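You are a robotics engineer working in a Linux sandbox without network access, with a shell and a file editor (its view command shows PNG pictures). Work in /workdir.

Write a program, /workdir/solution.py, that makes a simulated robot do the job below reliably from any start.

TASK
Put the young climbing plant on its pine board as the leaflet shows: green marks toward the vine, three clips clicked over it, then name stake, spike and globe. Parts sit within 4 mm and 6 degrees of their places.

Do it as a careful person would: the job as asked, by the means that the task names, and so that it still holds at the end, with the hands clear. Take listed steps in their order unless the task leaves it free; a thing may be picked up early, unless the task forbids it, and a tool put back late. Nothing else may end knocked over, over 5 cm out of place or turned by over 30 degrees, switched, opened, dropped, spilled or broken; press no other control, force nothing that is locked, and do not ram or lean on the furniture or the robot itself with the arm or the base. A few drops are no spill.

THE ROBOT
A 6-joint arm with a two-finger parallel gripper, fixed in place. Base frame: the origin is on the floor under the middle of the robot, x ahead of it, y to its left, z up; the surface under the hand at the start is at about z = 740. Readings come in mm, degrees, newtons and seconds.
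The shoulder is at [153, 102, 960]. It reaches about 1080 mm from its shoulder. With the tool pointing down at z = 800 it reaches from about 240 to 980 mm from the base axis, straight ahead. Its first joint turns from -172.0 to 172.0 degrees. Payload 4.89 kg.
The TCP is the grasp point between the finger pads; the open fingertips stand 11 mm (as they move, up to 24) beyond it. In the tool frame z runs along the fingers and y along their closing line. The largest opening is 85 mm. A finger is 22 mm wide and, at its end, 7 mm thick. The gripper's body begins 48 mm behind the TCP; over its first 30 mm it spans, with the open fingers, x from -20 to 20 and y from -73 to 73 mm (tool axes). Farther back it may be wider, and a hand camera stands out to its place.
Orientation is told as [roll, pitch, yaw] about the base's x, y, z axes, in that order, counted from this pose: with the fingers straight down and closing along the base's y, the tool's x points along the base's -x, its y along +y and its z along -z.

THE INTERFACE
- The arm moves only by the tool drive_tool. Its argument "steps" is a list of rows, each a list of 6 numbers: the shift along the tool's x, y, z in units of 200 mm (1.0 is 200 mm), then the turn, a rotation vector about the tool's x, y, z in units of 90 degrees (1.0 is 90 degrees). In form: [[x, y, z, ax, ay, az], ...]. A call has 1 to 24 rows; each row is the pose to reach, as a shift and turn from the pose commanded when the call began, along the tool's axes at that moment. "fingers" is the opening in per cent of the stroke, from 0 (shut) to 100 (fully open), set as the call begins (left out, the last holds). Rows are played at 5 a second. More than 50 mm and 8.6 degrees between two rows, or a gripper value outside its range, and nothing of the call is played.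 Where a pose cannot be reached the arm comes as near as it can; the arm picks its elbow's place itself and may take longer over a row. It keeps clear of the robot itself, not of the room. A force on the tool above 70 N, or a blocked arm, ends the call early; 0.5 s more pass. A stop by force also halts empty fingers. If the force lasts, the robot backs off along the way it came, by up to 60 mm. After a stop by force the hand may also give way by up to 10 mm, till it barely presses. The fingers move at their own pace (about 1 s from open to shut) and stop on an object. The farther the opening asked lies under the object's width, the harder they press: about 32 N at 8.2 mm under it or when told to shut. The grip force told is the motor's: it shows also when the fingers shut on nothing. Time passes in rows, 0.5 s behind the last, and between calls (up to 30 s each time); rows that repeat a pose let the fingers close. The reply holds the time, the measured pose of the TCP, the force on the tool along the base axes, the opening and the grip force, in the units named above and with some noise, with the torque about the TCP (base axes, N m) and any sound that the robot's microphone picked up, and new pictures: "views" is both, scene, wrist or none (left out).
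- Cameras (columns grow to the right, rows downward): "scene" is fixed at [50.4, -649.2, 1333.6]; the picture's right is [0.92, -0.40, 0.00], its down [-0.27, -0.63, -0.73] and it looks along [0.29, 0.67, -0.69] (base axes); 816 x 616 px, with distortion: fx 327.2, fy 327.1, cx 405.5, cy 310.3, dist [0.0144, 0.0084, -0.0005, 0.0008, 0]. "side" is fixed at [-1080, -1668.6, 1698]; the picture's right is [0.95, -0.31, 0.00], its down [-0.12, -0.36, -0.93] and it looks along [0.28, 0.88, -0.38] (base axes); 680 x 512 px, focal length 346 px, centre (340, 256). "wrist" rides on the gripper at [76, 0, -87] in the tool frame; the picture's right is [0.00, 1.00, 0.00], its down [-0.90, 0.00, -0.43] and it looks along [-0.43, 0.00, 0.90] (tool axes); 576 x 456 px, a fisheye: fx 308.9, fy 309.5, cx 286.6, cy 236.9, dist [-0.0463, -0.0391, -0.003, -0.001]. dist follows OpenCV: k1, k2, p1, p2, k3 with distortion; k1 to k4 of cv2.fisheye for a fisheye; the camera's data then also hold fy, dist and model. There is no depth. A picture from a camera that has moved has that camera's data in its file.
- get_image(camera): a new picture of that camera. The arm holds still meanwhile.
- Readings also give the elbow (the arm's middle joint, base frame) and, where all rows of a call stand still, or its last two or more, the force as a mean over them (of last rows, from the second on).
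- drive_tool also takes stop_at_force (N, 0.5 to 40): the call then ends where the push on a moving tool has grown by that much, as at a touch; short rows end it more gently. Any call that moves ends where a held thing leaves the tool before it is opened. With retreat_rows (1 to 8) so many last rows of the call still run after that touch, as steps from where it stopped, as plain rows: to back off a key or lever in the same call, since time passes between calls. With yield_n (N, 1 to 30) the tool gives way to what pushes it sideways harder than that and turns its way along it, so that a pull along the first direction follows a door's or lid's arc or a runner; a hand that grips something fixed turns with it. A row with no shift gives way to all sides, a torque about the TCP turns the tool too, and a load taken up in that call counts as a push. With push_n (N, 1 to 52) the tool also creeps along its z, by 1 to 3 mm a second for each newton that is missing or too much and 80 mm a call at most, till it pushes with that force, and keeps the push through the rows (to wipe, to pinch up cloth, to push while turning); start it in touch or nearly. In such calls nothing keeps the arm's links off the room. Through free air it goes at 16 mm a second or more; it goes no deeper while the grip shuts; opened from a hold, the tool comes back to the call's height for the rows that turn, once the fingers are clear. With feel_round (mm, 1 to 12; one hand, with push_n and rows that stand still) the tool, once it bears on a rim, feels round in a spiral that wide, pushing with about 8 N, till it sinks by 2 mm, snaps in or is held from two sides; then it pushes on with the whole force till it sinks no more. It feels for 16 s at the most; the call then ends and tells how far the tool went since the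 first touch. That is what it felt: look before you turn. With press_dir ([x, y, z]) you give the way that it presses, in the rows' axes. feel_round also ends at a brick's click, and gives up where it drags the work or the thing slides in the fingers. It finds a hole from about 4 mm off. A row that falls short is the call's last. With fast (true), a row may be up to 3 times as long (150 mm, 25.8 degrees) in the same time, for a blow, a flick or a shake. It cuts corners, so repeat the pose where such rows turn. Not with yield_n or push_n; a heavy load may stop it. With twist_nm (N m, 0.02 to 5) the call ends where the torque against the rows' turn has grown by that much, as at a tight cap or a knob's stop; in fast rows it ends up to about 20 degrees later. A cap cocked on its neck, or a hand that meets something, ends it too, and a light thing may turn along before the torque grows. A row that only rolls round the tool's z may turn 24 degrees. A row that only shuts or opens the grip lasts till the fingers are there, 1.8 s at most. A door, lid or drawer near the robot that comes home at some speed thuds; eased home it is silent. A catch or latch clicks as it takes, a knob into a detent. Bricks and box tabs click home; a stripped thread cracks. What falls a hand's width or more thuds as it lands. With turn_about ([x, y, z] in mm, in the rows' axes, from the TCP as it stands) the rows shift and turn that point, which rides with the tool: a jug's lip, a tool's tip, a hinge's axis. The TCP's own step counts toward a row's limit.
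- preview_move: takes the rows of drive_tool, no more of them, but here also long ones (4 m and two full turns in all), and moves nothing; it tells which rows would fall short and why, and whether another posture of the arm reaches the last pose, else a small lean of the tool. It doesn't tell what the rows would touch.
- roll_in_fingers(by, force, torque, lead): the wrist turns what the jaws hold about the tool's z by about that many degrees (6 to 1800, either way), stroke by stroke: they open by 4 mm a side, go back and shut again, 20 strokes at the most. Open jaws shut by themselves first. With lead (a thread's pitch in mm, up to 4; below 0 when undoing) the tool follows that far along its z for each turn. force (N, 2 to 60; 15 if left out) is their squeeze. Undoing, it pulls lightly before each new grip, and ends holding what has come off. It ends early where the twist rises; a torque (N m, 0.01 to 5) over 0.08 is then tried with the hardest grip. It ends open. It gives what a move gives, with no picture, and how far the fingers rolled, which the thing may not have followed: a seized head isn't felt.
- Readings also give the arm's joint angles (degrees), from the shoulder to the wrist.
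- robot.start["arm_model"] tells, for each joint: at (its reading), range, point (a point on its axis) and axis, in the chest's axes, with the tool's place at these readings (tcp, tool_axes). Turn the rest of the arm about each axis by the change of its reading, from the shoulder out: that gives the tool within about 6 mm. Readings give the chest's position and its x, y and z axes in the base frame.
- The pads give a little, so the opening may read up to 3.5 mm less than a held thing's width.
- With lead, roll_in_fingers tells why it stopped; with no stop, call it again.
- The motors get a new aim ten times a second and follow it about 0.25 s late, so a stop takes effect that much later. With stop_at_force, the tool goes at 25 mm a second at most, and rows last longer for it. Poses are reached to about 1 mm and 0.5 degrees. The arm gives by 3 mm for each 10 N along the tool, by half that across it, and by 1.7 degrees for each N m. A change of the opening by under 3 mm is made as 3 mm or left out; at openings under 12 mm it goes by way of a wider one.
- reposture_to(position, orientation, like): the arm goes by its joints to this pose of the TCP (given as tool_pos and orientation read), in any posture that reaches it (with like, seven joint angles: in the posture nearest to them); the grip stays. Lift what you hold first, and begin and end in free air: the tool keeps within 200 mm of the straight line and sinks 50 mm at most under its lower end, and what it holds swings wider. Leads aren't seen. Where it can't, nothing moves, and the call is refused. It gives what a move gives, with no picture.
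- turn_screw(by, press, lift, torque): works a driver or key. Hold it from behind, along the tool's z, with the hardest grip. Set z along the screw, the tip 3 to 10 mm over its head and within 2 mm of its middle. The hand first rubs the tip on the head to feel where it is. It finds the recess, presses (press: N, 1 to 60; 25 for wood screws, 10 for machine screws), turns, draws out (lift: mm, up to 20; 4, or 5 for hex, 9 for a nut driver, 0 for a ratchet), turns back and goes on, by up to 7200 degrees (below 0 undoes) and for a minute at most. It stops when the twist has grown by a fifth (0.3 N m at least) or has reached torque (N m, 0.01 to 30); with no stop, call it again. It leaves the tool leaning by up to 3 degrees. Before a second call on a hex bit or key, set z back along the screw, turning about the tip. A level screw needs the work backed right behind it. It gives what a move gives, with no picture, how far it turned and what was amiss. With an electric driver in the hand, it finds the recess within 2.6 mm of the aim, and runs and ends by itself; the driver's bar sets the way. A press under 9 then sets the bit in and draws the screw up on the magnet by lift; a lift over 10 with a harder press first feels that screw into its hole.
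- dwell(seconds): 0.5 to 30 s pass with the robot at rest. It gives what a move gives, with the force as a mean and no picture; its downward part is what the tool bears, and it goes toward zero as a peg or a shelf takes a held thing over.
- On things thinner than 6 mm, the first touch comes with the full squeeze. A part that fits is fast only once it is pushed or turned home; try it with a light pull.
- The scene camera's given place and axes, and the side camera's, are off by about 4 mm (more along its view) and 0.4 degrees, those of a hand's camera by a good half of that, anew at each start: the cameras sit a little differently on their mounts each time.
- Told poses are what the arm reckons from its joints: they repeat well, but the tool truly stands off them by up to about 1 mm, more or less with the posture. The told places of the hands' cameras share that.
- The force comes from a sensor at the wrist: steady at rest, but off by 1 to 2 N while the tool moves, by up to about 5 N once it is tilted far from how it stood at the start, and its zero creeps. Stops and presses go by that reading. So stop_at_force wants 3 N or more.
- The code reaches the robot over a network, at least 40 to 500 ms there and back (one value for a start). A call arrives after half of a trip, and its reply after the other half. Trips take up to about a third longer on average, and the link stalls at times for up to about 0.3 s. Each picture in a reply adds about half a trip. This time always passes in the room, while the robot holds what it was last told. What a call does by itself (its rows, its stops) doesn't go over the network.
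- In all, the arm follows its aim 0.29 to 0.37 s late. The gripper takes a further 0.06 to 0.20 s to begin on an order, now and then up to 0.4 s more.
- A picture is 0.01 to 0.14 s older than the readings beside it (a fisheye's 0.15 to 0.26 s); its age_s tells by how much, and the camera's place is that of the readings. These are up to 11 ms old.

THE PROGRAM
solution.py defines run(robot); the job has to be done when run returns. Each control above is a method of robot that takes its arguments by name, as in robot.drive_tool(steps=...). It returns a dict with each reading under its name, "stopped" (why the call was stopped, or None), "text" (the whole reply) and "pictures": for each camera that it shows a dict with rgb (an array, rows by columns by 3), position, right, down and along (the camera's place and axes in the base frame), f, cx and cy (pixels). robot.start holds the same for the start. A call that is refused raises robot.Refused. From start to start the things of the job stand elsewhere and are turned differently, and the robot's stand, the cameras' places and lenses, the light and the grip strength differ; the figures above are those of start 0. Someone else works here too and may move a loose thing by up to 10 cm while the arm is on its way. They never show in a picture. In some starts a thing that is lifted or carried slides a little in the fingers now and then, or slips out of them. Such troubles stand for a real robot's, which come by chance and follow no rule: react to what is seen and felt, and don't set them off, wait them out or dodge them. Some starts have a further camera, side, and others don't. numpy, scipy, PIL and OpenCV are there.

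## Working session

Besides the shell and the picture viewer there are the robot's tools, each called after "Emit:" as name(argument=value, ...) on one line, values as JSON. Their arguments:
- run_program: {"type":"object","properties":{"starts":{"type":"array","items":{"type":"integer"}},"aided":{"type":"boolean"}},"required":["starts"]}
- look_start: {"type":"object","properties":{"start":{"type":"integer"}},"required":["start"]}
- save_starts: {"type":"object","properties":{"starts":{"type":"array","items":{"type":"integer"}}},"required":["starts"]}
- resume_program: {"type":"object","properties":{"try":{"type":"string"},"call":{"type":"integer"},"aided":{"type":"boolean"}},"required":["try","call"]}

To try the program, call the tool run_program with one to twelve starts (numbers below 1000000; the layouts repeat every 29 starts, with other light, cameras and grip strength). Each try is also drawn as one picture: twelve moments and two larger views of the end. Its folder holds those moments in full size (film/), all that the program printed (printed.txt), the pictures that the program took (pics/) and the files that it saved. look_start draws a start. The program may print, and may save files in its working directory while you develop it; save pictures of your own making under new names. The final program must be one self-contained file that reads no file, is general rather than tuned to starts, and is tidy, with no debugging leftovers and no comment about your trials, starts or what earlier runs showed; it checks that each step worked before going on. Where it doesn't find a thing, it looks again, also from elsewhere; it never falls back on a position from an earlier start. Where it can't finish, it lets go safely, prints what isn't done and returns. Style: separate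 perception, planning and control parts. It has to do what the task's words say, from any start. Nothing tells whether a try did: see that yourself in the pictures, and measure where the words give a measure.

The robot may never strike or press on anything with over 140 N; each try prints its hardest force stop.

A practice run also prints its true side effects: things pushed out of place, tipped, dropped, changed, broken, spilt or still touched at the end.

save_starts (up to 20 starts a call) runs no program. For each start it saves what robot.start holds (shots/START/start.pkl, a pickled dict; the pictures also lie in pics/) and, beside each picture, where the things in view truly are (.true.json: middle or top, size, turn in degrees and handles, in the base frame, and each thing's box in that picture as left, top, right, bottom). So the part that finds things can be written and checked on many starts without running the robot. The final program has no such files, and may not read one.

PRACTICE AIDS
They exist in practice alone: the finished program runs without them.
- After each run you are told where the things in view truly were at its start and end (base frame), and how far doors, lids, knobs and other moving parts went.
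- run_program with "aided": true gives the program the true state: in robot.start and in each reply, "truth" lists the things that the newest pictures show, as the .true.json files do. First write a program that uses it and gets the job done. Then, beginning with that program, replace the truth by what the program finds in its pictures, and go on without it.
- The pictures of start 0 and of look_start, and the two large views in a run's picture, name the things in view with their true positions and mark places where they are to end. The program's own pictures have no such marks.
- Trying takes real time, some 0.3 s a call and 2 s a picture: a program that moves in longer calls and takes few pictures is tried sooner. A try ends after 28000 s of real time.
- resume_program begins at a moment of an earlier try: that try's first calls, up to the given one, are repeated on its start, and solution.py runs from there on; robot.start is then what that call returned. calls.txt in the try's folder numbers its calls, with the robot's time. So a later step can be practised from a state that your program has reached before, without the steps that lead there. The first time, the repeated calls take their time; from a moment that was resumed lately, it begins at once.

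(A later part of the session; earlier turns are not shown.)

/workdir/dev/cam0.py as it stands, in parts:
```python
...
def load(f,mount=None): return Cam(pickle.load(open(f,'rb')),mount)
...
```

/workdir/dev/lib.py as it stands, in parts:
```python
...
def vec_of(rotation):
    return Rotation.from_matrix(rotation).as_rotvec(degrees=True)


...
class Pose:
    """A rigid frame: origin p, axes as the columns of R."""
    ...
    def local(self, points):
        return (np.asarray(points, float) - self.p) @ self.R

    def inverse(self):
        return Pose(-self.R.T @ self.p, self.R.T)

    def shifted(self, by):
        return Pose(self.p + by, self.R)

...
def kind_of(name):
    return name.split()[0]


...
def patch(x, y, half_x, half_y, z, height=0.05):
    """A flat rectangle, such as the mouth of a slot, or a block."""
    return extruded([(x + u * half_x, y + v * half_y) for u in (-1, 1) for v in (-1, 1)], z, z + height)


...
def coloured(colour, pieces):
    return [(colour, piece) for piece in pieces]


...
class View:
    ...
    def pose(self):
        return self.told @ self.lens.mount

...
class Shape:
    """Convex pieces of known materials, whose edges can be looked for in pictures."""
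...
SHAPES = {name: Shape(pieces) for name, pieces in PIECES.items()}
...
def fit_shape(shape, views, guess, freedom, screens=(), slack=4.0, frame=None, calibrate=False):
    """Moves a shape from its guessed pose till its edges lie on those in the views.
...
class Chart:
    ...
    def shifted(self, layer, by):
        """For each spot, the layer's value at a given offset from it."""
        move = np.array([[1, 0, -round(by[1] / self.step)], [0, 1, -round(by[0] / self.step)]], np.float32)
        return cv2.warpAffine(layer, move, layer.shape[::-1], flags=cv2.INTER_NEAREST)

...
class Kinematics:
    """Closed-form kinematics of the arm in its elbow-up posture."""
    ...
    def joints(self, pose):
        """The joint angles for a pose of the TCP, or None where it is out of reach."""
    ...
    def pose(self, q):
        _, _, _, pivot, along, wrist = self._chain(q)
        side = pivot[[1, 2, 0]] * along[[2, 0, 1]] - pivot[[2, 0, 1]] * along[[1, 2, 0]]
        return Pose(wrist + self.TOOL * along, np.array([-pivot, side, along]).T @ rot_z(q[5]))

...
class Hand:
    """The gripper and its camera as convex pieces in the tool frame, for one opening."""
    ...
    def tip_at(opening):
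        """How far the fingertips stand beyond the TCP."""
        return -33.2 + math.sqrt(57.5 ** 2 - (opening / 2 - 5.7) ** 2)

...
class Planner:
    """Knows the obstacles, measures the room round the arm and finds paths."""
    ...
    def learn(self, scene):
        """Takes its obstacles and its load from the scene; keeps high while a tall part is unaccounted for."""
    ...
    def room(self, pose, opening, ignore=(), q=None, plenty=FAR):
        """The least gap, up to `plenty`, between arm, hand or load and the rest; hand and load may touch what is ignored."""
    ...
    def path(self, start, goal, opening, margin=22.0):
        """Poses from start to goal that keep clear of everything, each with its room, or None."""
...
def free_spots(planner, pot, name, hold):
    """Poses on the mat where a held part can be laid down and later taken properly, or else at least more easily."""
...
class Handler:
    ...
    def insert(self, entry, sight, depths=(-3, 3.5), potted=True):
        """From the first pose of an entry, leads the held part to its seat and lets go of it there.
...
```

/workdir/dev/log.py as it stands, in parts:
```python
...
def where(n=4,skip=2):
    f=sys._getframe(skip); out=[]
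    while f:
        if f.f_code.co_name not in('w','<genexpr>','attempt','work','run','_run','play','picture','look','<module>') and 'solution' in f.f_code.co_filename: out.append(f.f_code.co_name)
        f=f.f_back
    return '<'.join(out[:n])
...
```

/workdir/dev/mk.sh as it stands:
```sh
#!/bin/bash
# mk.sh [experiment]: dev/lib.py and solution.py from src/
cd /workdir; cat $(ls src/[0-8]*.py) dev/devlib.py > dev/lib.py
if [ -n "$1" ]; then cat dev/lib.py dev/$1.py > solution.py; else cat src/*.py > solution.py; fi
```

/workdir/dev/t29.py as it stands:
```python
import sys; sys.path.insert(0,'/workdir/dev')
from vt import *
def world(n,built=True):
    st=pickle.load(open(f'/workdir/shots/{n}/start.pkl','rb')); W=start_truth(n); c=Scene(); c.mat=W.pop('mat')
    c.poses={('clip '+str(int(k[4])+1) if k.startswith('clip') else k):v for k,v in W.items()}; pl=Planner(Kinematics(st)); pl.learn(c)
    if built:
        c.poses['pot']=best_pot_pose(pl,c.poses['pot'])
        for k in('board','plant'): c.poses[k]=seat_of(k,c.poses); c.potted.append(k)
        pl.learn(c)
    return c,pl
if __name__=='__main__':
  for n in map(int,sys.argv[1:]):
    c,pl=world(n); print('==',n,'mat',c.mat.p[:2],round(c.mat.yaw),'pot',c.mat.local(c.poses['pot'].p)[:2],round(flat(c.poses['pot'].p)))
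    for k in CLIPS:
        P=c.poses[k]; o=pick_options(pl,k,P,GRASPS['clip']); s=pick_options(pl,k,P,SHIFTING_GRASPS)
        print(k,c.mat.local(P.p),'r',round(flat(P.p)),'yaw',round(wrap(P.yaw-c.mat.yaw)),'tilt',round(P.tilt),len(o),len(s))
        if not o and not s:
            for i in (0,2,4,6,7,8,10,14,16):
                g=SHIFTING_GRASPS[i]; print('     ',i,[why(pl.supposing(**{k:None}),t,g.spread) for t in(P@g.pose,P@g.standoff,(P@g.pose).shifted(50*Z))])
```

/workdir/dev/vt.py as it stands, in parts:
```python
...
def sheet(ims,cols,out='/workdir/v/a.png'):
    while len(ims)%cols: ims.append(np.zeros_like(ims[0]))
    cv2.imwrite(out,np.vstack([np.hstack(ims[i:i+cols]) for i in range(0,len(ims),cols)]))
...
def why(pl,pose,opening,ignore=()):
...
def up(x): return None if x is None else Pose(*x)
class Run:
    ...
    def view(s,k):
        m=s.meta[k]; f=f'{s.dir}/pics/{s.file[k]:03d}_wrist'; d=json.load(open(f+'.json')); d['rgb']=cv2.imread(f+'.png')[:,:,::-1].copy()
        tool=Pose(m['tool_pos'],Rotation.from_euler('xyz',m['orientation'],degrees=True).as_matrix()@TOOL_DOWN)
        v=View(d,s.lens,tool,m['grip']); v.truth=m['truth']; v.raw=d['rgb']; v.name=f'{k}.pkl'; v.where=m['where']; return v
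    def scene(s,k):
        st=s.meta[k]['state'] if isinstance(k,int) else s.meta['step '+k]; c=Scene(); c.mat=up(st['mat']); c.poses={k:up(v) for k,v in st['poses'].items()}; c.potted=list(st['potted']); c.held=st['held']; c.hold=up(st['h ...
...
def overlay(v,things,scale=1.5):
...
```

```bash
cd /workdir && export OMP_NUM_THREADS=1; dev/mk.sh; cat > dev/t32.py <<'E'
import sys; sys.path.insert(0,'/workdir/dev')
from vt import *
ims=[]
for name in sys.argv[1:]:
    R=Run(name); R.lens.mount=Pose(); print(name)
    for k in R.keys[:11]:
        v=R.view(k); v.screens=[]
        p=fit_shape(SHAPES['open pads'],[v],v.tool,(4,4,4,.01,.01,.01),slack=4.0)
        print(k,v.opening,round(p.share,2),p.count,(p.pose.p-v.tool.p)@v.pose.R)
        if k in R.keys[2:9:3]:
            im=overlay(v,[(SHAPES['open pads'],p.pose)],2.2); ims.append(im[560:900,230:1030])
sheet(ims,2)
E
python3 dev/t32.py 033_start14 033_start21
```

```text
033_start14
3 85.3 0.94 221 [ 1.83 -0.45 -1.83]
5 85.3 0.92 221 [ 1.43 -0.54 -1.61]
7 85.3 0.93 221 [ 1.22 -0.56 -1.67]
9 85.3 0.94 221 [ 1.25 -0.56 -1.95]
11 85.3 0.97 221 [ 1.37 -0.69 -1.87]
13 85.3 0.92 221 [ 1.62 -0.29 -1.76]
15 85.3 0.94 221 [ 0.95 -1.37 -1.36]
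17 85.3 0.8 221 [ 1.37 -2.4  -0.19]
19 85.3 0.78 221 [ 2.18 -1.69 -0.26]
21 85.3 0.81 221 [ 1.93 -1.7  -0.45]
24 28.1 0.2 221 [ 1.93 -1.9  -7.65]
033_start21
3 85.2 0.95 221 [-0.48 -0.35 -1.62]
5 85.2 0.95 221 [-0.11 -0.77 -1.43]
7 85.2 0.94 221 [-0.27 -0.32 -1.57]
9 85.2 0.97 221 [-0.27 -0.78 -1.51]
11 85.2 0.95 221 [-0.05 -0.42 -1.64]
13 85.2 0.95 221 [-0.26 -0.02 -1.35]
15 85.2 0.96 221 [-0.08 -0.7  -1.51]
17 85.2 0.93 221 [-0.69 -0.77 -1.9 ]
19 85.2 0.95 221 [ 0.39 -0.67 -1.16]
21 85.2 0.9 221 [-0.37 -0.69 -1.55]
24 27.5 0.16 221 [-0.23 -0.46 -5.81]
```

View /workdir/v/a.png

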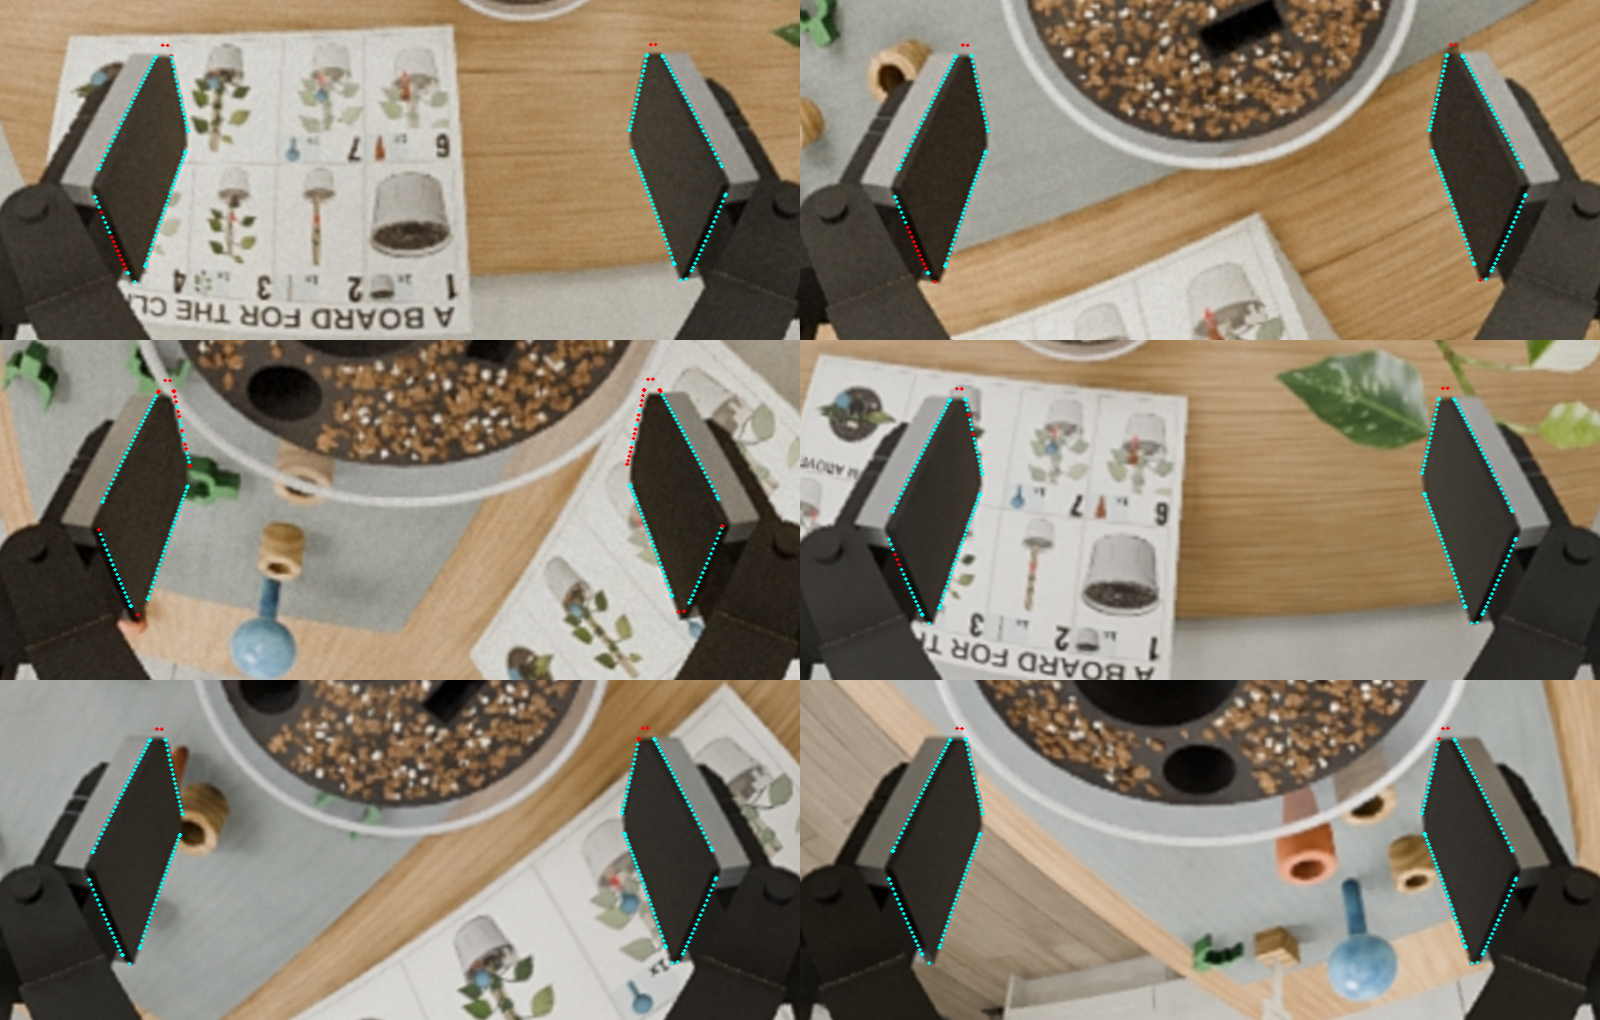

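```bash
cd /workdir && export OMP_NUM_THREADS=1; cat > dev/t33.py <<'E'
import sys; sys.path.insert(0,'/workdir/dev')
from vt import *
def pads(w):
    t=Hand.tip_at(w); return Shape(coloured('dark',[patch(0,side*(w/2+1.1),11,0.72,t-36.6,37) for side in(-1,1)]))
ims=[]
for name in sys.argv[1:]:
    R=Run(name); print(name,R.lens.mount.p)
    for k in R.keys:
        v=R.view(k); c=R.scene(k)
        if not c.held or 'pick<' not in v.where: continue
        h=copy.copy(v); h.screens=[]
        P=v.tool@c.hold; sh=SHAPES[kind_of(c.held)]
        p=fit_shape(pads(v.opening),[h],v.tool,(4,4,4,.01,.01,.01),slack=3.0)
        o=fit_shape(sh,[v],P,(4,4,4,.01,.01,.01),slack=3.0,frame=v.tool)
        print(k,c.held,v.opening,'pads',round(p.share,2),v.tool.local(p.pose.p),'part',round(o.share,2),v.tool.R.T@(o.pose.p-P.p))
        if c.held=='board':
            ims.append(overlay(h,[(pads(v.opening),v.tool)],3.2)[800:1300,600:1250]); ims.append(overlay(h,[(sh,P)],3.2)[800:1300,600:1250])
sheet(ims,2)
E
python3 dev/t33.py 033_start14 033_start21
```

```text
033_start14 [-2.17  1.01  1.87]
45 clip 1 33.1 pads 0.69 [-2.59  0.11 -4.52] part 0.98 [0.25 0.05 0.13]
66 clip 2 33.6 pads 0.75 [-3.61 -1.04 -7.99] part 0.97 [-0.36 -1.13  0.25]
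88 board 30.4 pads 0.53 [-3.3  -1.47 -4.85] part 0.87 [-0.04 -1.63  0.82]
114 plant 6.1 pads 0.83 [-13.9   -0.09  12.49] part 0.65 [ 0.24 -0.53 -0.78]
142 clip 1 11.9 pads 0.63 [-7.8  -0.27  7.94] part 1.0 [-2.96 -0.6   3.22]
175 clip 1 11.9 pads 0.76 [-7.37 -1.1   7.71] part 0.82 [ 0.06 -1.22 -0.23]
237 clip 2 11.9 pads 0.79 [-8.08 -0.65  8.31] part 0.92 [-1.91 -0.83  2.99]
282 clip 3 11.9 pads 0.82 [-7.14  0.24  9.79] part 1.0 [-1.12  0.    2.62]
342 stake 46.1 pads 0.57 [-6.   -0.41  7.5 ] part 0.96 [-1.04 -0.69  1.27]
372 stake 46.4 pads 0.47 [-5.53 -1.32  3.25] part 0.54 [-0.28 -0.17  1.57]
404 stake 46.1 pads 0.48 [-5.51 -1.07  3.02] part 0.75 [-1.08 -0.98  1.78]
436 stake 46.4 pads 0.47 [-5.55 -1.    3.03] part 0.51 [0.99 0.05 0.46]
468 stake 46.1 pads 0.47 [-5.68 -1.18  2.8 ] part 0.66 [-0.52 -0.54  1.26]
500 stake 46.4 pads 0.5 [-5.71 -1.08  3.  ] part 0.54 [ 1.78 -0.39 -0.64]
535 spike 29.9 pads 0.45 [-3.05 -0.03  3.39] part 0.78 [ 2.29  0.16 -0.9 ]
033_start21 [0.24 0.73 1.1 ]
45 clip 1 33.2 pads 0.65 [-2.01 -0.45 -8.77] part 0.97 [ 0.21 -0.5  -0.05]
68 clip 3 33.2 pads 0.73 [-1.93  0.25 -8.47] part 0.98 [0.23 0.24 0.79]
92 board 30.0 pads 0.56 [-2.86  0.37 -8.63] part 0.96 [-0.11  0.58  0.07]
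118 plant 6.0 pads 0.69 [-11.4   -0.42  10.67] part 0.76 [ 0.01 -0.43  0.7 ]
144 clip 1 12.0 pads 0.88 [-8.44 -0.28  8.41] part 1.0 [ 0.57 -0.24  2.28]
191 clip 2 12.0 pads 0.87 [-8.97 -0.07  8.51] part 1.0 [-0.74 -0.04  1.55]
237 clip 3 48.0 pads 0.85 [-2.25 -0.2   2.82] part 0.98 [-1.3  -0.2   0.75]
258 clip 3 12.0 pads 0.85 [-8.7  -0.14  8.53] part 0.98 [-0.81 -0.1   2.34]
306 stake 45.5 pads 0.54 [-3.92  0.32 -6.47] part 0.83 [-0.67 -0.1   1.3 ]
336 spike 30.0 pads 0.69 [-2.54 -0.4  -4.76] part 0.82 [ 0.48 -0.18 -1.04]
365 globe 47.5 pads 0.71 [-1.67 -0.17  2.33] part 0.7 [0.26 0.02 1.16]
```

View /workdir/v/a.png

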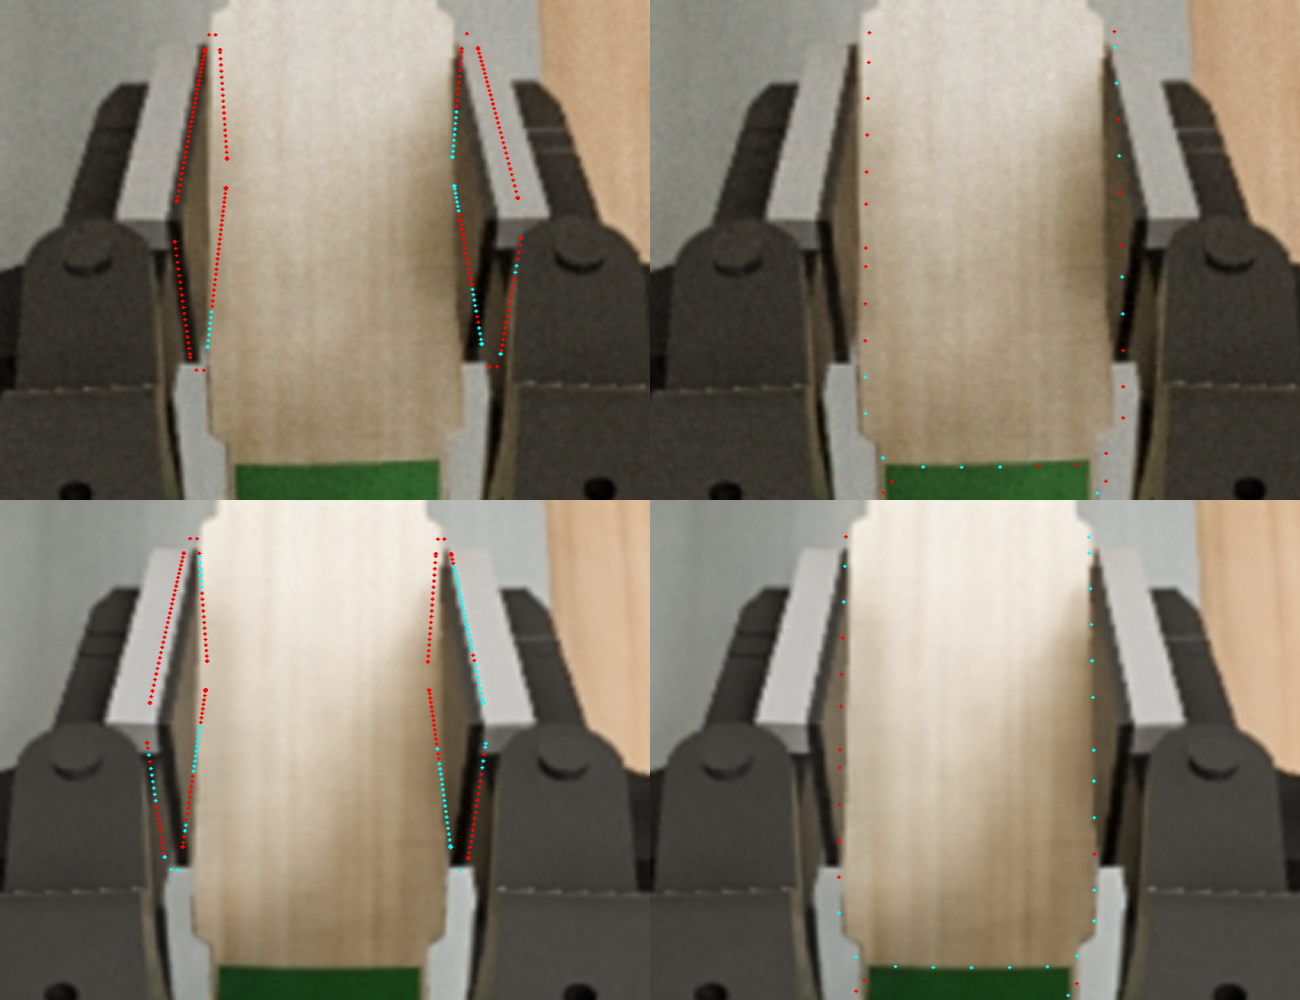

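```bash
cd /workdir && export OMP_NUM_THREADS=1; cat > dev/t34.py <<'E'
import sys; sys.path.insert(0,'/workdir/dev')
from vt import *
for name in sys.argv[1:]:
    R=Run(name); R.lens.mount=Pose(); print(name); A=[]
    for k in R.keys:
        v=R.view(k); v.screens=[]; T=v.tool.inverse()@v.told
        A.append(np.r_[T.p,vec_of(T.R@np.array([[0,-.903,-.43],[1,0,0],[0,-.43,.903]]).T)])
        if v.opening>84.5:
            p=fit_shape(SHAPES['open pads'],[v],v.tool,(4,4,4,.01,.01,.01),slack=4.0)
            print(k,v.opening,'cam',A[-1],'pads in cam',v.told.local(p.pose.p),round(p.share,2),'g',v.tool.R[2].round(1))
    A=np.array(A); print(A.mean(0),A.std(0))
E
python3 dev/t34.py 033_start14; cat runs/033_start14/pics/003_wrist.json
```

```text
033_start14
3 85.3 cam [ 75.12   0.47 -86.49   0.06  -0.14   0.04] pads in cam [  1.5   29.92 108.64] 0.94 g [-0.  0. -1.]
5 85.3 cam [ 75.06   0.17 -86.37   0.1   -0.09   0.06] pads in cam [  1.49  29.93 108.69] 0.92 g [ 0.  0. -1.]
7 85.3 cam [ 75.09  -0.08 -86.37   0.06  -0.09   0.07] pads in cam [  1.48  29.92 108.64] 0.93 g [ 0. -0. -1.]
9 85.3 cam [ 75.28   0.03 -86.57   0.08  -0.14   0.09] pads in cam [  1.46  29.91 108.65] 0.94 g [ 0. -0. -1.]
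11 85.3 cam [ 75.38   0.03 -86.47   0.05  -0.14   0.07] pads in cam [  1.51  29.92 108.68] 0.97 g [ 0. -0. -1.]
13 85.3 cam [ 75.     0.28 -86.49   0.07  -0.17   0.03] pads in cam [  1.49  29.92 108.67] 0.92 g [ 0.3  0.  -0.9]
15 85.3 cam [ 75.63  -0.33 -85.84   0.12  -0.05   0.03] pads in cam [  1.5   29.91 108.68] 0.94 g [-0.2  0.  -1. ]
17 85.3 cam [ 76.     0.04 -86.04   0.12  -0.05   0.03] pads in cam [  1.55  29.12 110.2 ] 0.8 g [-0.6  0.  -0.8]
19 85.3 cam [ 75.54   0.73 -86.21  -0.04  -0.15   0.08] pads in cam [  1.51  29.16 110.14] 0.78 g [-0.2  0.  -1. ]
21 85.3 cam [ 75.59   0.61 -86.5    0.05  -0.14   0.08] pads in cam [  1.5   29.09 110.22] 0.81 g [-0.6  0.  -0.8]
31 85.3 cam [ 75.33  -0.21 -86.4    0.03  -0.1    0.1 ] pads in cam [  1.48  29.91 108.76] 0.9 g [ 0. -0. -1.]
33 85.3 cam [ 75.51   0.54 -86.15  -0.03  -0.14   0.08] pads in cam [  1.5   29.9  108.75] 0.91 g [-0.3  0.  -0.9]
35 85.3 cam [ 74.93   0.33 -86.6    0.02  -0.17   0.08] pads in cam [  1.48  29.93 108.75] 0.96 g [ 0.2 -0.  -1. ]
56 85.3 cam [ 74.88   0.68 -86.21  -0.01  -0.13   0.14] pads in cam [  1.46  29.91 108.59] 0.96 g [ 0.2 -0.  -1. ]
78 85.3 cam [ 75.03  -0.02 -86.4    0.11  -0.13   0.1 ] pads in cam [  1.5   29.92 108.57] 0.97 g [ 0. -0. -1.]
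104 85.3 cam [ 75.83  -0.8  -86.12   0.06  -0.1   -0.04] pads in cam [  1.57  29.95 108.85] 0.91 g [-0.4 -0.  -0.9]
132 85.3 cam [ 75.38   0.64 -86.32   0.03  -0.18   0.07] pads in cam [  1.47  29.87 108.62] 0.96 g [ 0.2  0.  -1. ]
165 85.3 cam [ 75.84   0.26 -86.35   0.08  -0.11   0.02] pads in cam [  1.51  29.85 108.53] 0.89 g [-0.6  0.  -0.8]
227 85.3 cam [ 75.2    0.32 -86.46  -0.09  -0.19   0.03] pads in cam [  1.49  29.9  108.6 ] 0.96 g [ 0.2 -0.  -1. ]
272 85.3 cam [ 75.28   0.49 -86.03  -0.06  -0.15   0.07] pads in cam [  1.49  29.95 108.91] 0.96 g [ 0.2  0.  -1. ]
318 84.7 cam [ 76.15   0.88 -86.38  -0.1   -0.12   0.11] pads in cam [  1.49  29.9  109.  ] 0.88 g [-0.3  0.  -0.9]
320 84.7 cam [ 75.13   0.32 -86.03   0.06  -0.12   0.04] pads in cam [  1.52  29.94 109.06] 0.86 g [-0.3  0.  -0.9]
322 84.7 cam [ 75.    -0.07 -86.76   0.04  -0.1    0.12] pads in cam [  1.49  29.98 109.04] 0.91 g [-0.  0. -1.]
324 84.7 cam [ 75.1   -0.17 -86.36   0.05  -0.11   0.14] pads in cam [  1.46  29.97 109.05] 0.9 g [-0.  0. -1.]
326 84.7 cam [ 75.02   0.08 -86.23   0.04  -0.14   0.1 ] pads in cam [  1.48  29.96 109.05] 0.93 g [-0. -0. -1.]
328 84.7 cam [ 75.4   -0.15 -86.26   0.12  -0.12   0.08] pads in cam [  1.5   29.98 109.05] 0.93 g [-0.  0. -1.]
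330 84.7 cam [ 75.76   0.36 -86.32   0.01  -0.14   0.04] pads in cam [  1.47  29.95 109.04] 0.82 g [-0.3 -0.  -0.9]
332 84.7 cam [ 75.77  -0.48 -86.59   0.15   0.03   0.04] pads in cam [  1.53  31.89 110.06] 0.63 g [-0.3  0.  -0.9]
362 84.7 cam [ 75.73  -0.43 -86.33   0.13  -0.11  -0.01] pads in cam [  1.52  29.95 108.98] 0.88 g [-0.5  0.  -0.8]
364 84.7 cam [ 76.01  -0.28 -86.17   0.09   0.07   0.05] pads in cam [  1.52  29.95 109.05] 0.93 g [-0.3 -0.  -0.9]
392 85.3 cam [ 75.59  -0.47 -85.97   0.18  -0.07  -0.  ] pads in cam [  1.55  29.19 110.42] 0.85 g [-0.3  0.  -0.9]
394 85.3 cam [ 75.96  -0.38 -86.5    0.09   0.07  -0.01] pads in cam [  1.56  29.94 108.87] 0.92 g [-0.3 -0.  -0.9]
424 85.3 cam [ 75.87  -0.33 -86.2    0.12  -0.14  -0.03] pads in cam [  1.56  29.16 110.64] 0.8 g [-0.5  0.  -0.8]
426 85.3 cam [ 76.18  -0.2  -86.49   0.14   0.08   0.06] pads in cam [  1.51  29.95 109.04] 0.93 g [-0.3  0.  -0.9]
456 85.3 cam [ 75.8   -0.35 -86.25   0.11  -0.08  -0.05] pads in cam [  1.53  29.92 108.81] 0.89 g [-0.3 -0.  -0.9]
458 85.3 cam [ 75.9   -0.59 -86.23   0.08   0.05  -0.  ] pads in cam [  1.53  29.92 108.77] 0.92 g [-0.3  0.  -0.9]
488 85.3 cam [ 76.04  -0.46 -86.07   0.11  -0.06  -0.01] pads in cam [  1.51  29.97 109.02] 0.9 g [-0.3 -0.  -0.9]
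490 85.3 cam [ 76.11  -0.45 -86.48   0.15   0.09   0.04] pads in cam [  1.53  29.94 109.03] 0.94 g [-0.5  0.  -0.8]
520 85.3 cam [ 75.28   0.05 -86.43   0.09  -0.12   0.  ] pads in cam [  1.51  29.92 108.87] 0.82 g [-0.2 -0.  -1. ]
525 85.3 cam [ 75.49   0.09 -86.31   0.09  -0.14   0.06] pads in cam [  1.49  29.92 108.87] 0.82 g [-0.2 -0.  -1. ]
[ 75.78  -0.16 -86.31   0.09  -0.04   0.  ] [0.38 0.44 0.22 0.08 0.08 0.06]
{"position": [347.4, -243.7, 1345.9], "right": [0.5728, 0.8198, 0.0007], "down": [0.7372, -0.5154, 0.4368], "along": [0.3585, -0.2497, -0.8995], "f": 308.9, "cx": 286.6, "cy": 236.9, "fy": 309.5, "dist": [-0.0463, -0.0391, -0.003, -0.001], "model": "fisheye", "age_s": 0.19}
```

```bash
cd /workdir && sed -n 1,12p runs/033_start14/calls.txt | cut -c1-260; grep -n "get_image" dev/*.py | head -8; python3 - <<'E'
import pickle,numpy as np
m=pickle.load(open('/workdir/runs/033_start14/meta.pkl','rb'))
for k in [k for k in m if isinstance(k,int)][:16]:
    s=m[k]['state']; print(k,m[k]['tool_pos'],m[k]['orientation'],np.round(s['aim'][0]-m[k]['tool_pos'],2))
E
```

```text
1 1.6 s drive_tool
2 3.6 s drive_tool
3 3.8 s get_image
4 10.8 s drive_tool
5 11.0 s get_image
6 13.2 s drive_tool
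7 13.4 s get_image
8 15.6 s drive_tool
9 15.8 s get_image
10 17.9 s drive_tool
11 18.2 s get_image
12 33.7 s drive_tool
dev/base.py:52:        r=s.r.get_image(camera=cam)
dev/base.py:65:    r=a.r.get_image(camera=cam); print('   truth',[(t['name'][:12],t['centre'],t['yaw'],t['tilt']) for n in names for t in things(r,n) if not(n=='clip' and t['centre'][2]<800)]); return r
dev/devlib.py:4:    r=a.robot.get_image(camera=cam)
dev/devlib.py:12:    r=a.robot.get_image(camera=cam); print('   truth',[(t['name'].split()[-1],t['centre'],t['yaw'],t['tilt']) for n in names for t in r['truth'] if n in t['name'] and not(n=='clip' and t['centre'][2]<800)]); return r
dev/e21.py:7:    r=robot.get_image(camera='scene'); W={**true_poses(r['truth']),**W}
dev/e3.py:2:    r=a.r.get_image(camera='scene'); print('   truth',[(t['name'][:12],t['centre'],t['yaw'],t['tilt']) for t in things(r,name)]); return r
dev/e8.py:2:    r=a.r.get_image(camera='scene'); return r
dev/fake.py:32:    def get_image(s,camera): s.pics+=1; return dict(s.r,text='')
3 [409.2, -287.2, 1259.8] [0.1, -0.3, -34.9] [0.38 0.41 0.2 ]
5 [470.3, -558.0, 1236.0] [0.0, 0.1, 1.2] [0.14 0.34 0.22]
7 [465.4, -357.6, 1236.6] [0.0, 0.1, 1.7] [-0.2  -0.13 -0.38]
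9 [459.6, -158.0, 1236.4] [0.0, 0.1, 1.7] [ 0.37  0.2  -0.18]
11 [454.4, 41.9, 1236.2] [0.0, 0.1, 1.7] [0.33 0.23 0.02]
13 [589.4, -268.1, 1008.7] [0.0, 20.1, -24.6] [ 0.45  0.13 -0.41]
15 [557.0, -278.4, 949.0] [0.2, -10.0, 45.5] [-0.14 -0.1  -0.58]
17 [544.9, -268.8, 910.8] [0.0, -35.2, 15.6] [ 0.18 -0.09 -0.56]
19 [568.1, -234.8, 947.4] [0.1, -9.8, -74.2] [ 0.18 -0.33 -0.28]
21 [546.2, -232.1, 915.4] [0.1, -35.1, -44.4] [ 0.77 -0.04 -0.25]
24 [500.8, -260.5, 939.9] [0.2, 0.0, -89.6] [ 0.25 -0.47 -0.15]
31 [558.1, -262.8, 968.6] [-0.2, 0.0, 5.4] [ 0.08 -0.24  0.46]
33 [552.6, -229.0, 942.8] [0.1, -19.9, -54.6] [ 0.2  -0.13 -0.34]
35 [485.1, -415.4, 839.0] [-0.1, 10.0, -40.6] [ 0.22 -0.34  0.3 ]
38 [473.9, -425.9, 835.3] [0.0, 20.2, -103.3] [ 0.13 -0.08 -0.62]
45 [479.6, -404.6, 835.6] [-0.2, 19.6, -103.9] [-0.52 -0.49  0.6 ]
```

```bash
cd /workdir && export OMP_NUM_THREADS=1; cat > dev/t35.py <<'E'
import sys; sys.path.insert(0,'/workdir/dev')
from vt import *
R=Run(sys.argv[1]); R.lens.mount=Pose()
for k in R.keys[10:60]:
    v=R.view(k); T=v.tool.inverse()@v.told; aim=up(R.meta[k]['state']['aim']); A=aim.inverse()@v.told
    print(k,v.where[:22].ljust(22),'cam in tool',T.p,vec_of(T.R@np.array([[0,-.903,-.43],[1,0,0],[0,-.43,.903]]).T),'cam in aim',A.p,'tool in aim',aim.local(v.tool.p))
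E
python3 dev/t35.py 033_start21; python3 - <<'E'
import pickle,glob
d=pickle.load(open(glob.glob('/workdir/runs/029_start13/s0.pkl')[0],'rb')); print(d.keys())
E
sed -n 1,12p dev/devlib.py | cut -c1-250
```

```text
24 turn_pot               cam in tool [ 75.1   -0.15 -86.4 ] [-0.05  0.02  0.04] cam in aim [ 74.97  -0.06 -86.67] tool in aim [-0.11 -0.29 -0.26]
31 look_at<locate<turn_po cam in tool [ 75.59  -0.27 -86.56] [-0.04 -0.02  0.1 ] cam in aim [ 75.71  -0.32 -85.66] tool in aim [-0.17  0.25  0.64]
33 look_at<locate<turn_po cam in tool [ 75.57   0.16 -86.17] [0.   0.01 0.06] cam in aim [ 75.69   0.16 -85.8 ] tool in aim [ 0.27 -0.01  0.49]
35 look_at<locate<make_ro cam in tool [ 75.47  -0.46 -86.51] [-0.05 -0.03  0.08] cam in aim [ 75.43  -0.27 -85.73] tool in aim [-0.2  -0.11  0.65]
38 pick<pick<make_room<cl cam in tool [ 75.99  -0.37 -86.2 ] [-0.06 -0.02  0.09] cam in aim [ 75.83  -0.3  -86.  ] tool in aim [-0.15 -0.15  0.2 ]
45 pick<pick<make_room<cl cam in tool [ 76.2   -0.75 -86.3 ] [-0.01 -0.04  0.01] cam in aim [ 75.47  -0.66 -86.17] tool in aim [-0.68 -0.29  0.16]
48 lay_down<make_room<cle cam in tool [ 75.39   0.4  -86.26] [0.   0.02 0.06] cam in aim [ 74.76   0.81 -86.94] tool in aim [-0.43  0.27 -0.51]
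57 look_at<locate<make_ro cam in tool [ 75.44  -0.34 -86.4 ] [-0.01 -0.    0.02] cam in aim [ 77.54  -0.46 -86.89] tool in aim [ 1.65 -0.29 -0.89]
61 pick<pick<make_room<cl cam in tool [ 76.46   0.15 -86.53] [ 0.03 -0.05  0.11] cam in aim [ 76.12   2.24 -88.29] tool in aim [-0.02  1.68 -1.48]
68 pick<pick<make_room<cl cam in tool [ 76.3    0.01 -86.4 ] [ 0.03 -0.07  0.02] cam in aim [ 76.49  -0.18 -86.44] tool in aim [-0.22 -0.27 -0.41]
72 lay_down<make_room<cle cam in tool [ 75.72   0.53 -86.54] [0.03 0.02 0.01] cam in aim [ 76.83   0.3  -86.85] tool in aim [ 0.64  0.33 -0.72]
81 look_at<locate<take<se cam in tool [ 75.51  -0.38 -86.4 ] [-0.04  0.01  0.05] cam in aim [ 76.32  -1.18 -86.67] tool in aim [ 0.82 -0.84 -0.27]
85 pick<pick<take<seat    cam in tool [ 75.59  -0.01 -86.2 ] [-0.08 -0.04  0.08] cam in aim [ 75.85   1.95 -86.23] tool in aim [0.44 1.82 0.11]
92 pick<pick<take<seat    cam in tool [ 75.71   0.09 -86.45] [-0.03 -0.01  0.05] cam in aim [ 75.92   0.29 -85.81] tool in aim [-0.03 -0.02  0.43]
94 insert<seat            cam in tool [ 76.29  -0.34 -86.9 ] [ 0.07 -0.05  0.  ] cam in aim [ 76.3   -1.23 -86.61] tool in aim [ 0.03 -0.97  0.31]
98 insert<seat            cam in tool [ 76.04  -0.28 -86.8 ] [ 0.03 -0.02  0.02] cam in aim [ 76.04  -0.28 -86.8 ] tool in aim [0. 0. 0.]
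106 sits<seat              cam in tool [ 76.5   -0.38 -86.69] [ 0.01 -0.03  0.07] cam in aim [ 76.11  -0.39 -86.82] tool in aim [-0.39 -0.01 -0.13]
108 look_at<locate<take<se cam in tool [ 76.37  -0.34 -86.17] [-0.03 -0.08  0.09] cam in aim [ 76.48  -0.57 -86.9 ] tool in aim [ 0.26 -0.07 -0.6 ]
111 pick<pick<take<seat    cam in tool [ 76.11  -0.12 -86.57] [ 0.02 -0.05  0.06] cam in aim [ 76.49   0.45 -86.72] tool in aim [ 0.24  0.19 -0.27]
118 pick<pick<take<seat    cam in tool [ 76.31  -0.67 -86.49] [-0.03 -0.03  0.06] cam in aim [ 75.78  -0.32 -86.96] tool in aim [-0.32 -0.09 -0.28]
120 insert<seat            cam in tool [ 76.31  -0.24 -86.62] [ 0.03 -0.07  0.02] cam in aim [ 76.11   0.65 -87.08] tool in aim [ 0.1   0.46 -0.2 ]
123 insert<seat            cam in tool [ 76.44  -0.6  -86.74] [ 0.06 -0.09  0.04] cam in aim [ 76.44  -0.6  -86.74] tool in aim [0. 0. 0.]
131 sits<seat              cam in tool [ 76.72  -0.22 -86.59] [-0.02 -0.13  0.04] cam in aim [ 76.35   0.16 -86.46] tool in aim [-0.21  0.23  0.26]
134 look_at<locate<take<se cam in tool [ 75.86  -0.46 -86.44] [-0.01 -0.06  0.01] cam in aim [ 75.28  -0.36 -86.29] tool in aim [-0.58  0.05  0.15]
137 pick<pick<take<seat    cam in tool [ 75.81  -0.8  -87.13] [-0.04  0.02  0.05] cam in aim [ 76.37  -0.58 -86.28] tool in aim [ 0.41 -0.23  0.73]
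144 pick<pick<take<seat    cam in tool [ 76.09  -0.54 -86.27] [-0.02 -0.06  0.06] cam in aim [ 75.79  -0.07 -87.06] tool in aim [-0.32  0.1  -0.81]
147 insert<seat<fit_clip   cam in tool [ 76.27  -0.36 -86.74] [-0.   -0.07  0.05] cam in aim [ 75.43   0.34 -87.97] tool in aim [-0.85  0.63 -1.24]
151 insert<seat<fit_clip   cam in tool [ 76.34  -0.29 -86.66] [ 0.05 -0.07  0.04] cam in aim [ 76.34  -0.29 -86.66] tool in aim [0. 0. 0.]
163 is_home<insert<seat<fi cam in tool [ 76.16  -0.51 -86.75] [-0.02 -0.06  0.03] cam in aim [ 76.22   0.02 -87.95] tool in aim [ 0.34  0.14 -0.95]
166 sits<seat<fit_clip     cam in tool [ 76.49  -0.32 -86.8 ] [ 0.   -0.04  0.02] cam in aim [ 76.33   0.49 -86.02] tool in aim [-0.48  0.47  0.49]
169 click<fit_clip         cam in tool [ 75.96   0.29 -86.32] [0.08 0.05 0.05] cam in aim [ 74.83   0.47 -87.29] tool in aim [-0.91  0.32 -0.77]
181 look_at<locate<take<se cam in tool [ 75.41  -0.27 -86.42] [-0.03 -0.    0.08] cam in aim [ 75.67   0.21 -85.82] tool in aim [0.26 0.6  0.6 ]
184 pick<pick<take<seat    cam in tool [ 75.81  -0.24 -86.42] [-0.03  0.06  0.06] cam in aim [ 77.27   0.81 -86.05] tool in aim [1.18 0.74 0.11]
191 pick<pick<take<seat    cam in tool [ 75.69  -0.39 -86.3 ] [-0.05 -0.02  0.05] cam in aim [ 75.56   0.44 -86.08] tool in aim [-0.42  0.16 -0.03]
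193 insert<seat<fit_clip   cam in tool [ 76.38  -0.43 -86.69] [ 0.03 -0.02  0.04] cam in aim [ 76.39   0.17 -87.36] tool in aim [-0.38  0.43 -1.01]
197 insert<seat<fit_clip   cam in tool [ 76.23  -0.15 -86.69] [ 0.04 -0.11  0.06] cam in aim [ 76.23  -0.15 -86.69] tool in aim [0. 0. 0.]
209 is_home<insert<seat<fi cam in tool [ 76.3   -0.29 -86.9 ] [-0.04 -0.12  0.02] cam in aim [ 76.46  -0.19 -87.36] tool in aim [ 0.31 -0.56 -0.32]
212 sits<seat<fit_clip     cam in tool [ 76.41  -0.51 -86.86] [-0.03 -0.02  0.02] cam in aim [ 76.42  -0.01 -87.21] tool in aim [ 0.01 -0.16 -0.34]
215 click<fit_clip         cam in tool [ 76.15  -0.43 -86.52] [ 0.05 -0.02  0.07] cam in aim [ 76.47   0.95 -86.33] tool in aim [ 0.09  0.64 -0.02]
227 look_at<locate<take<se cam in tool [ 75.62  -0.27 -86.35] [-0.07  0.05  0.05] cam in aim [ 76.11  -0.92 -86.  ] tool in aim [ 0.04 -0.65 -0.04]
230 pick<pick<make_room<ta cam in tool [ 75.47  -0.61 -86.53] [-0.06  0.01  0.04] cam in aim [ 75.67  -0.59 -86.4 ] tool in aim [ 0.22 -0.56  0.14]
237 pick<pick<make_room<ta cam in tool [ 75.89  -0.55 -86.5 ] [-0.06 -0.07  0.03] cam in aim [ 76.31  -0.1  -86.7 ] tool in aim [ 0.61  0.08 -0.03]
240 lay_down<make_room<tak cam in tool [ 75.48  -0.19 -86.04] [ 0.04 -0.02  0.12] cam in aim [ 75.65   0.52 -85.6 ] tool in aim [0.3  0.7  0.56]
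248 look_at<locate<take<se cam in tool [ 75.54  -0.34 -86.4 ] [-0.03 -0.02  0.05] cam in aim [ 76.16  -0.89 -86.52] tool in aim [ 0.47 -0.36 -0.25]
251 pick<pick<take<seat    cam in tool [ 76.12  -0.22 -86.3 ] [ 0.04 -0.07  0.11] cam in aim [ 76.45  -0.83 -86.56] tool in aim [ 0.33 -0.45 -0.26]
258 pick<pick<take<seat    cam in tool [ 76.12  -0.22 -86.3 ] [ 0.05 -0.05  0.09] cam in aim [ 75.91  -0.37 -86.47] tool in aim [-0.18 -0.04 -0.15]
261 insert<seat<fit_clip   cam in tool [ 76.54  -0.13 -87.02] [ 0.   -0.11  0.04] cam in aim [ 74.17   0.53 -88.17] tool in aim [-1.94  0.39 -0.77]
265 insert<seat<fit_clip   cam in tool [ 76.53  -0.46 -86.87] [ 0.01 -0.05  0.05] cam in aim [ 76.53  -0.46 -86.87] tool in aim [0. 0. 0.]
277 is_home<insert<seat<fi cam in tool [ 76.65  -0.2  -87.01] [ 0.04 -0.1   0.07] cam in aim [ 76.78  -0.99 -86.44] tool in aim [-0.29 -0.61  0.2 ]
280 sits<seat<fit_clip     cam in tool [ 76.13  -0.29 -86.76] [ 0.04 -0.02  0.08] cam in aim [ 76.47  -0.62 -86.26] tool in aim [-0.23 -0.15 -0.  ]
dict_keys(['position', 'right', 'down', 'along', 'f', 'cx', 'cy', 'fy', 'dist', 'model', 'age_s', 'rgb', 'tool_pos', 'orientation', 'truth', 'grip'])

import pickle, time
def snap(a,name,cam='wrist'):
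    r=a.robot.get_image(camera=cam)
    d=dict(r['pictures'][cam]); d['tool_pos']=a.reply['tool_pos']; d['orientation']=a.reply['orientation']; d['truth']=r.get('truth'); d['grip']=a.reply['grip_width']
    pickle.dump(d,open(f'{name}.pkl','wb')); return r
def show(a,tag=''):
    l=a.reply
    extra=[x for x in l['text'].split('\n') if x.split(':')[0] not in ('time_s','tool_pos','orientation','force','mean force','moment','grip_width','grasp_force','joint angles','elbow','chest position','chest axes',"joints allow a turn about the tool
    print(tag,'t',l['time_s'],'p',l['tool_pos'],'o',l['orientation'],'F',a.force.round(1).tolist(),'w',l['grip_width'],l['grasp_force'],(l['stopped'] or '')[:50],extra)
def tr(a,*names,cam='scene'):
    r=a.robot.get_image(camera=cam); print('   truth',[(t['name'].split()[-1],t['centre'],t['yaw'],t['tilt']) for n in names for t in r['truth'] if n in t['name'] and not(n=='clip' and t['centre'][2]<800)]); return r
```

```bash
cd /workdir && export OMP_NUM_THREADS=1; cat v/dall.txt | tail -6; cat > v/dbg.py <<'E'
import sys; sys.path.insert(0,'/workdir/dev')
from vt import *
R=Run('033_start14'); st=R.meta[535]['state']; c=R.scene(535); pl=Planner(Kinematics({'chest position':st['hub'],'arm_model':{'point':[np.zeros(3)]}})); pl.learn(c)
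aim=up(st['aim']); print(pl.kin.joints(aim),pl.room(aim,30),why(pl,aim,30),pl.floor)
for s in itertools.islice(free_spots(pl,c.poses['pot'],'spike',c.hold),3):
    g=s.shifted(50*Z)@c.hold.inverse(); t=time.time(); p=pl.path(aim,g,30); print(c.mat.local(s.p),pl.kin.joints(g),pl.room(g,30),p and len(p),time.time()-t)
print(c.hold.p,c.hold.R)
E
python3 v/dbg.py; python3 dev/t29.py 5
```

```text
23 188c 68p 430s cpu 37 bo:0/48 pl:0/34 cl1:0/17 cl2:0/21 cl3:0/21 st:0/46 sp:0/18 gl:0/23 
24 220c 76p 519s cpu 42 cl1:s42/7 bo:0/28 pl:0/34 cl1:0/16 cl2:0/21 cl3:s56/14 cl3:0/21 st:1/18 sp:0/48 gl:0/30 
25 218c 76p 499s cpu 43 cl3:s5/11 bo:0/48 pl:0/34 cl1:1/36 cl2:0/20 cl3:s47/12 cl3:0/21 st:0/46 sp:0/28 gl:0/30 
26 214c 76p 501s cpu 42 cl2:s3/12 bo:0/33 pl:0/34 cl1:0/21 cl2:0/21 cl3:s24/11 cl3:0/21 st:0/41 sp:0/18 gl:0/29 
27 199c 72p 444s cpu 37 cl2:s4/9 bo:0/48 pl:0/34 cl1:0/21 cl2:0/21 cl3:0/21 st:0/46 sp:0/25 gl:0/13 
28 232c 80p 535s cpu 50 cl2:s27/18 cl3:s1/28 bo:0/41 pl:0/34 cl1:0/21 cl2:0/21 cl3:s12/12 cl3:0/21 st:0/46 sp:0/52 gl:0/23 
None -inf kin [-73.  79.   8.  70.  85.  16.] 749.0
[ 24.33 376.99   3.99] [  0.4   27.79 101.71 120.67  91.78 -11.31] 49.78059190662419 None 0.011782407760620117
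[-122.54 -112.29    3.99] [-58.78  27.97 101.46 120.79  92.52 -16.16] 49.78105652571617 None 0.004510402679443359
[-151.76 -141.02    3.99] [-63.26  28.27 100.97 120.61  92.56 -16.38] 49.78087658322414 None 0.002862215042114258
[62.96  0.   39.51] [[-0.34  0.   -0.94]
 [ 0.    1.    0.  ]
 [ 0.94  0.   -0.34]]
== 5 mat [663.57 -57.42] 45 pot [46.56 -0.72] 697Traceback (most recent call last):
  File "/workdir/dev/t29.py", line 15, in <module>
    P=c.poses[k]; o=pick_options(pl,k,P,GRASPS['clip']); s=pick_options(pl,k,P,SHIFTING_GRASPS)
                                                           ~~~~~~~~~~~~^^^^^^^^^^^^^^^^^^^^^^^^
  File "/workdir/dev/lib.py", line 1545, in pick_options
    room = pick_room(planner, name, part @ stance, grasp, ignore)
  File "/workdir/dev/lib.py", line 1523, in pick_room
    tool, others = part @ grasp.pose, planner.supposing(**{name: None})
                          ^^^^^^^^^^
AttributeError: 'str' object has no attribute 'pose'
```

```bash
cd /workdir && export OMP_NUM_THREADS=1; sed -i "s/pick_options(pl,k,P,SHIFTING_GRASPS)/pick_options(pl,k,P,SHIFTING_GRASPS['clip'])/; s/g=SHIFTING_GRASPS\[i\]/g=SHIFTING_GRASPS['clip'][i]/" dev/t29.py; python3 dev/t29.py 5; python3 - <<'E'
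import json
for t in json.load(open('/workdir/shots/5/pics/000_scene.true.json'))['things']:
    if 'clip' in t['name']: print(t)
E
```

```text
== 5 mat [663.57 -57.42] 45 pot [46.56 -0.72] 697
clip 1 [-137.99 -186.69    7.  ] r 755 yaw -27 tilt 0 4 4
clip 2 [-46.77 139.29   7.  ] r 532 yaw -31 tilt 0 1 4
clip 3 [-171.23 -256.69    3.  ] r 809 yaw 90 tilt 0 0 0
      0 ['kin [ -39.   49.   77.  126.   90. -174.]', 'kin [ -39.   44.   75.  119.   90. -174.]', 'kin [ -39.   45.   75.  120.   90. -174.]']
      2 ['kin [ -39.   59.   54.   92.   88. -175.]', 'kin [ -39.   59.   44.   83.   88. -175.]', 'kin [ -39.   56.   51.   87.   88. -175.]']
      4 ['kin [ -38.   45.   93.  158.   92. -173.]', 'kin [ -38.   38.   96.  154.   93. -173.]', 'kin [ -38.   41.   92.  153.   92. -173.]']
      6 ['kin None', 'kin None', 'kin None']
      7 ['kin None', 'kin None', 'kin None']
      8 ['kin [ -37.   49.  104.  192.   95. -174.]', 'kin [ -36.   40.  111.  191.   96. -173.]', 'kin [ -37.   43.  104.  187.   95. -174.]']
      10 ['kin None', 'kin None', 'kin None']
      14 ['kin [ -39.   51.   71.  123.   90. -174.]', 'kin [ -39.   47.   70.  117.   90. -174.]', 'kin [ -39.   48.   70.  118.   90. -174.]']
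      16 ['kin [ -39.   64.   43.   87.   88. -175.]', 'kin [ -40.   66.   31.   76.   88. -175.]', 'kin [ -39.   61.   41.   82.   88. -175.]']
{'name': 'green vine clip', 'centre': [698.0, -287.0, 756.0], 'size': [33.0, 14.0, 42.0], 'yaw': -72.0, 'tilt': 90, 'foot_top_z': [749.0, 763.0], 'box': [498, 367, 516, 385]}
{'name': 'green vine clip', 'centre': [532.0, 8.0, 756.0], 'size': [33.0, 14.0, 42.0], 'yaw': -76.0, 'tilt': 90, 'foot_top_z': [749.0, 763.0], 'box': [353, 353, 370, 369]}
{'name': 'green vine clip', 'centre': [724.0, -360.0, 752.0], 'size': [33.0, 14.0, 42.0], 'yaw': 45.0, 'tilt': 90, 'foot_top_z': [740.0, 764.0], 'box': [530, 377, 554, 395]}
```

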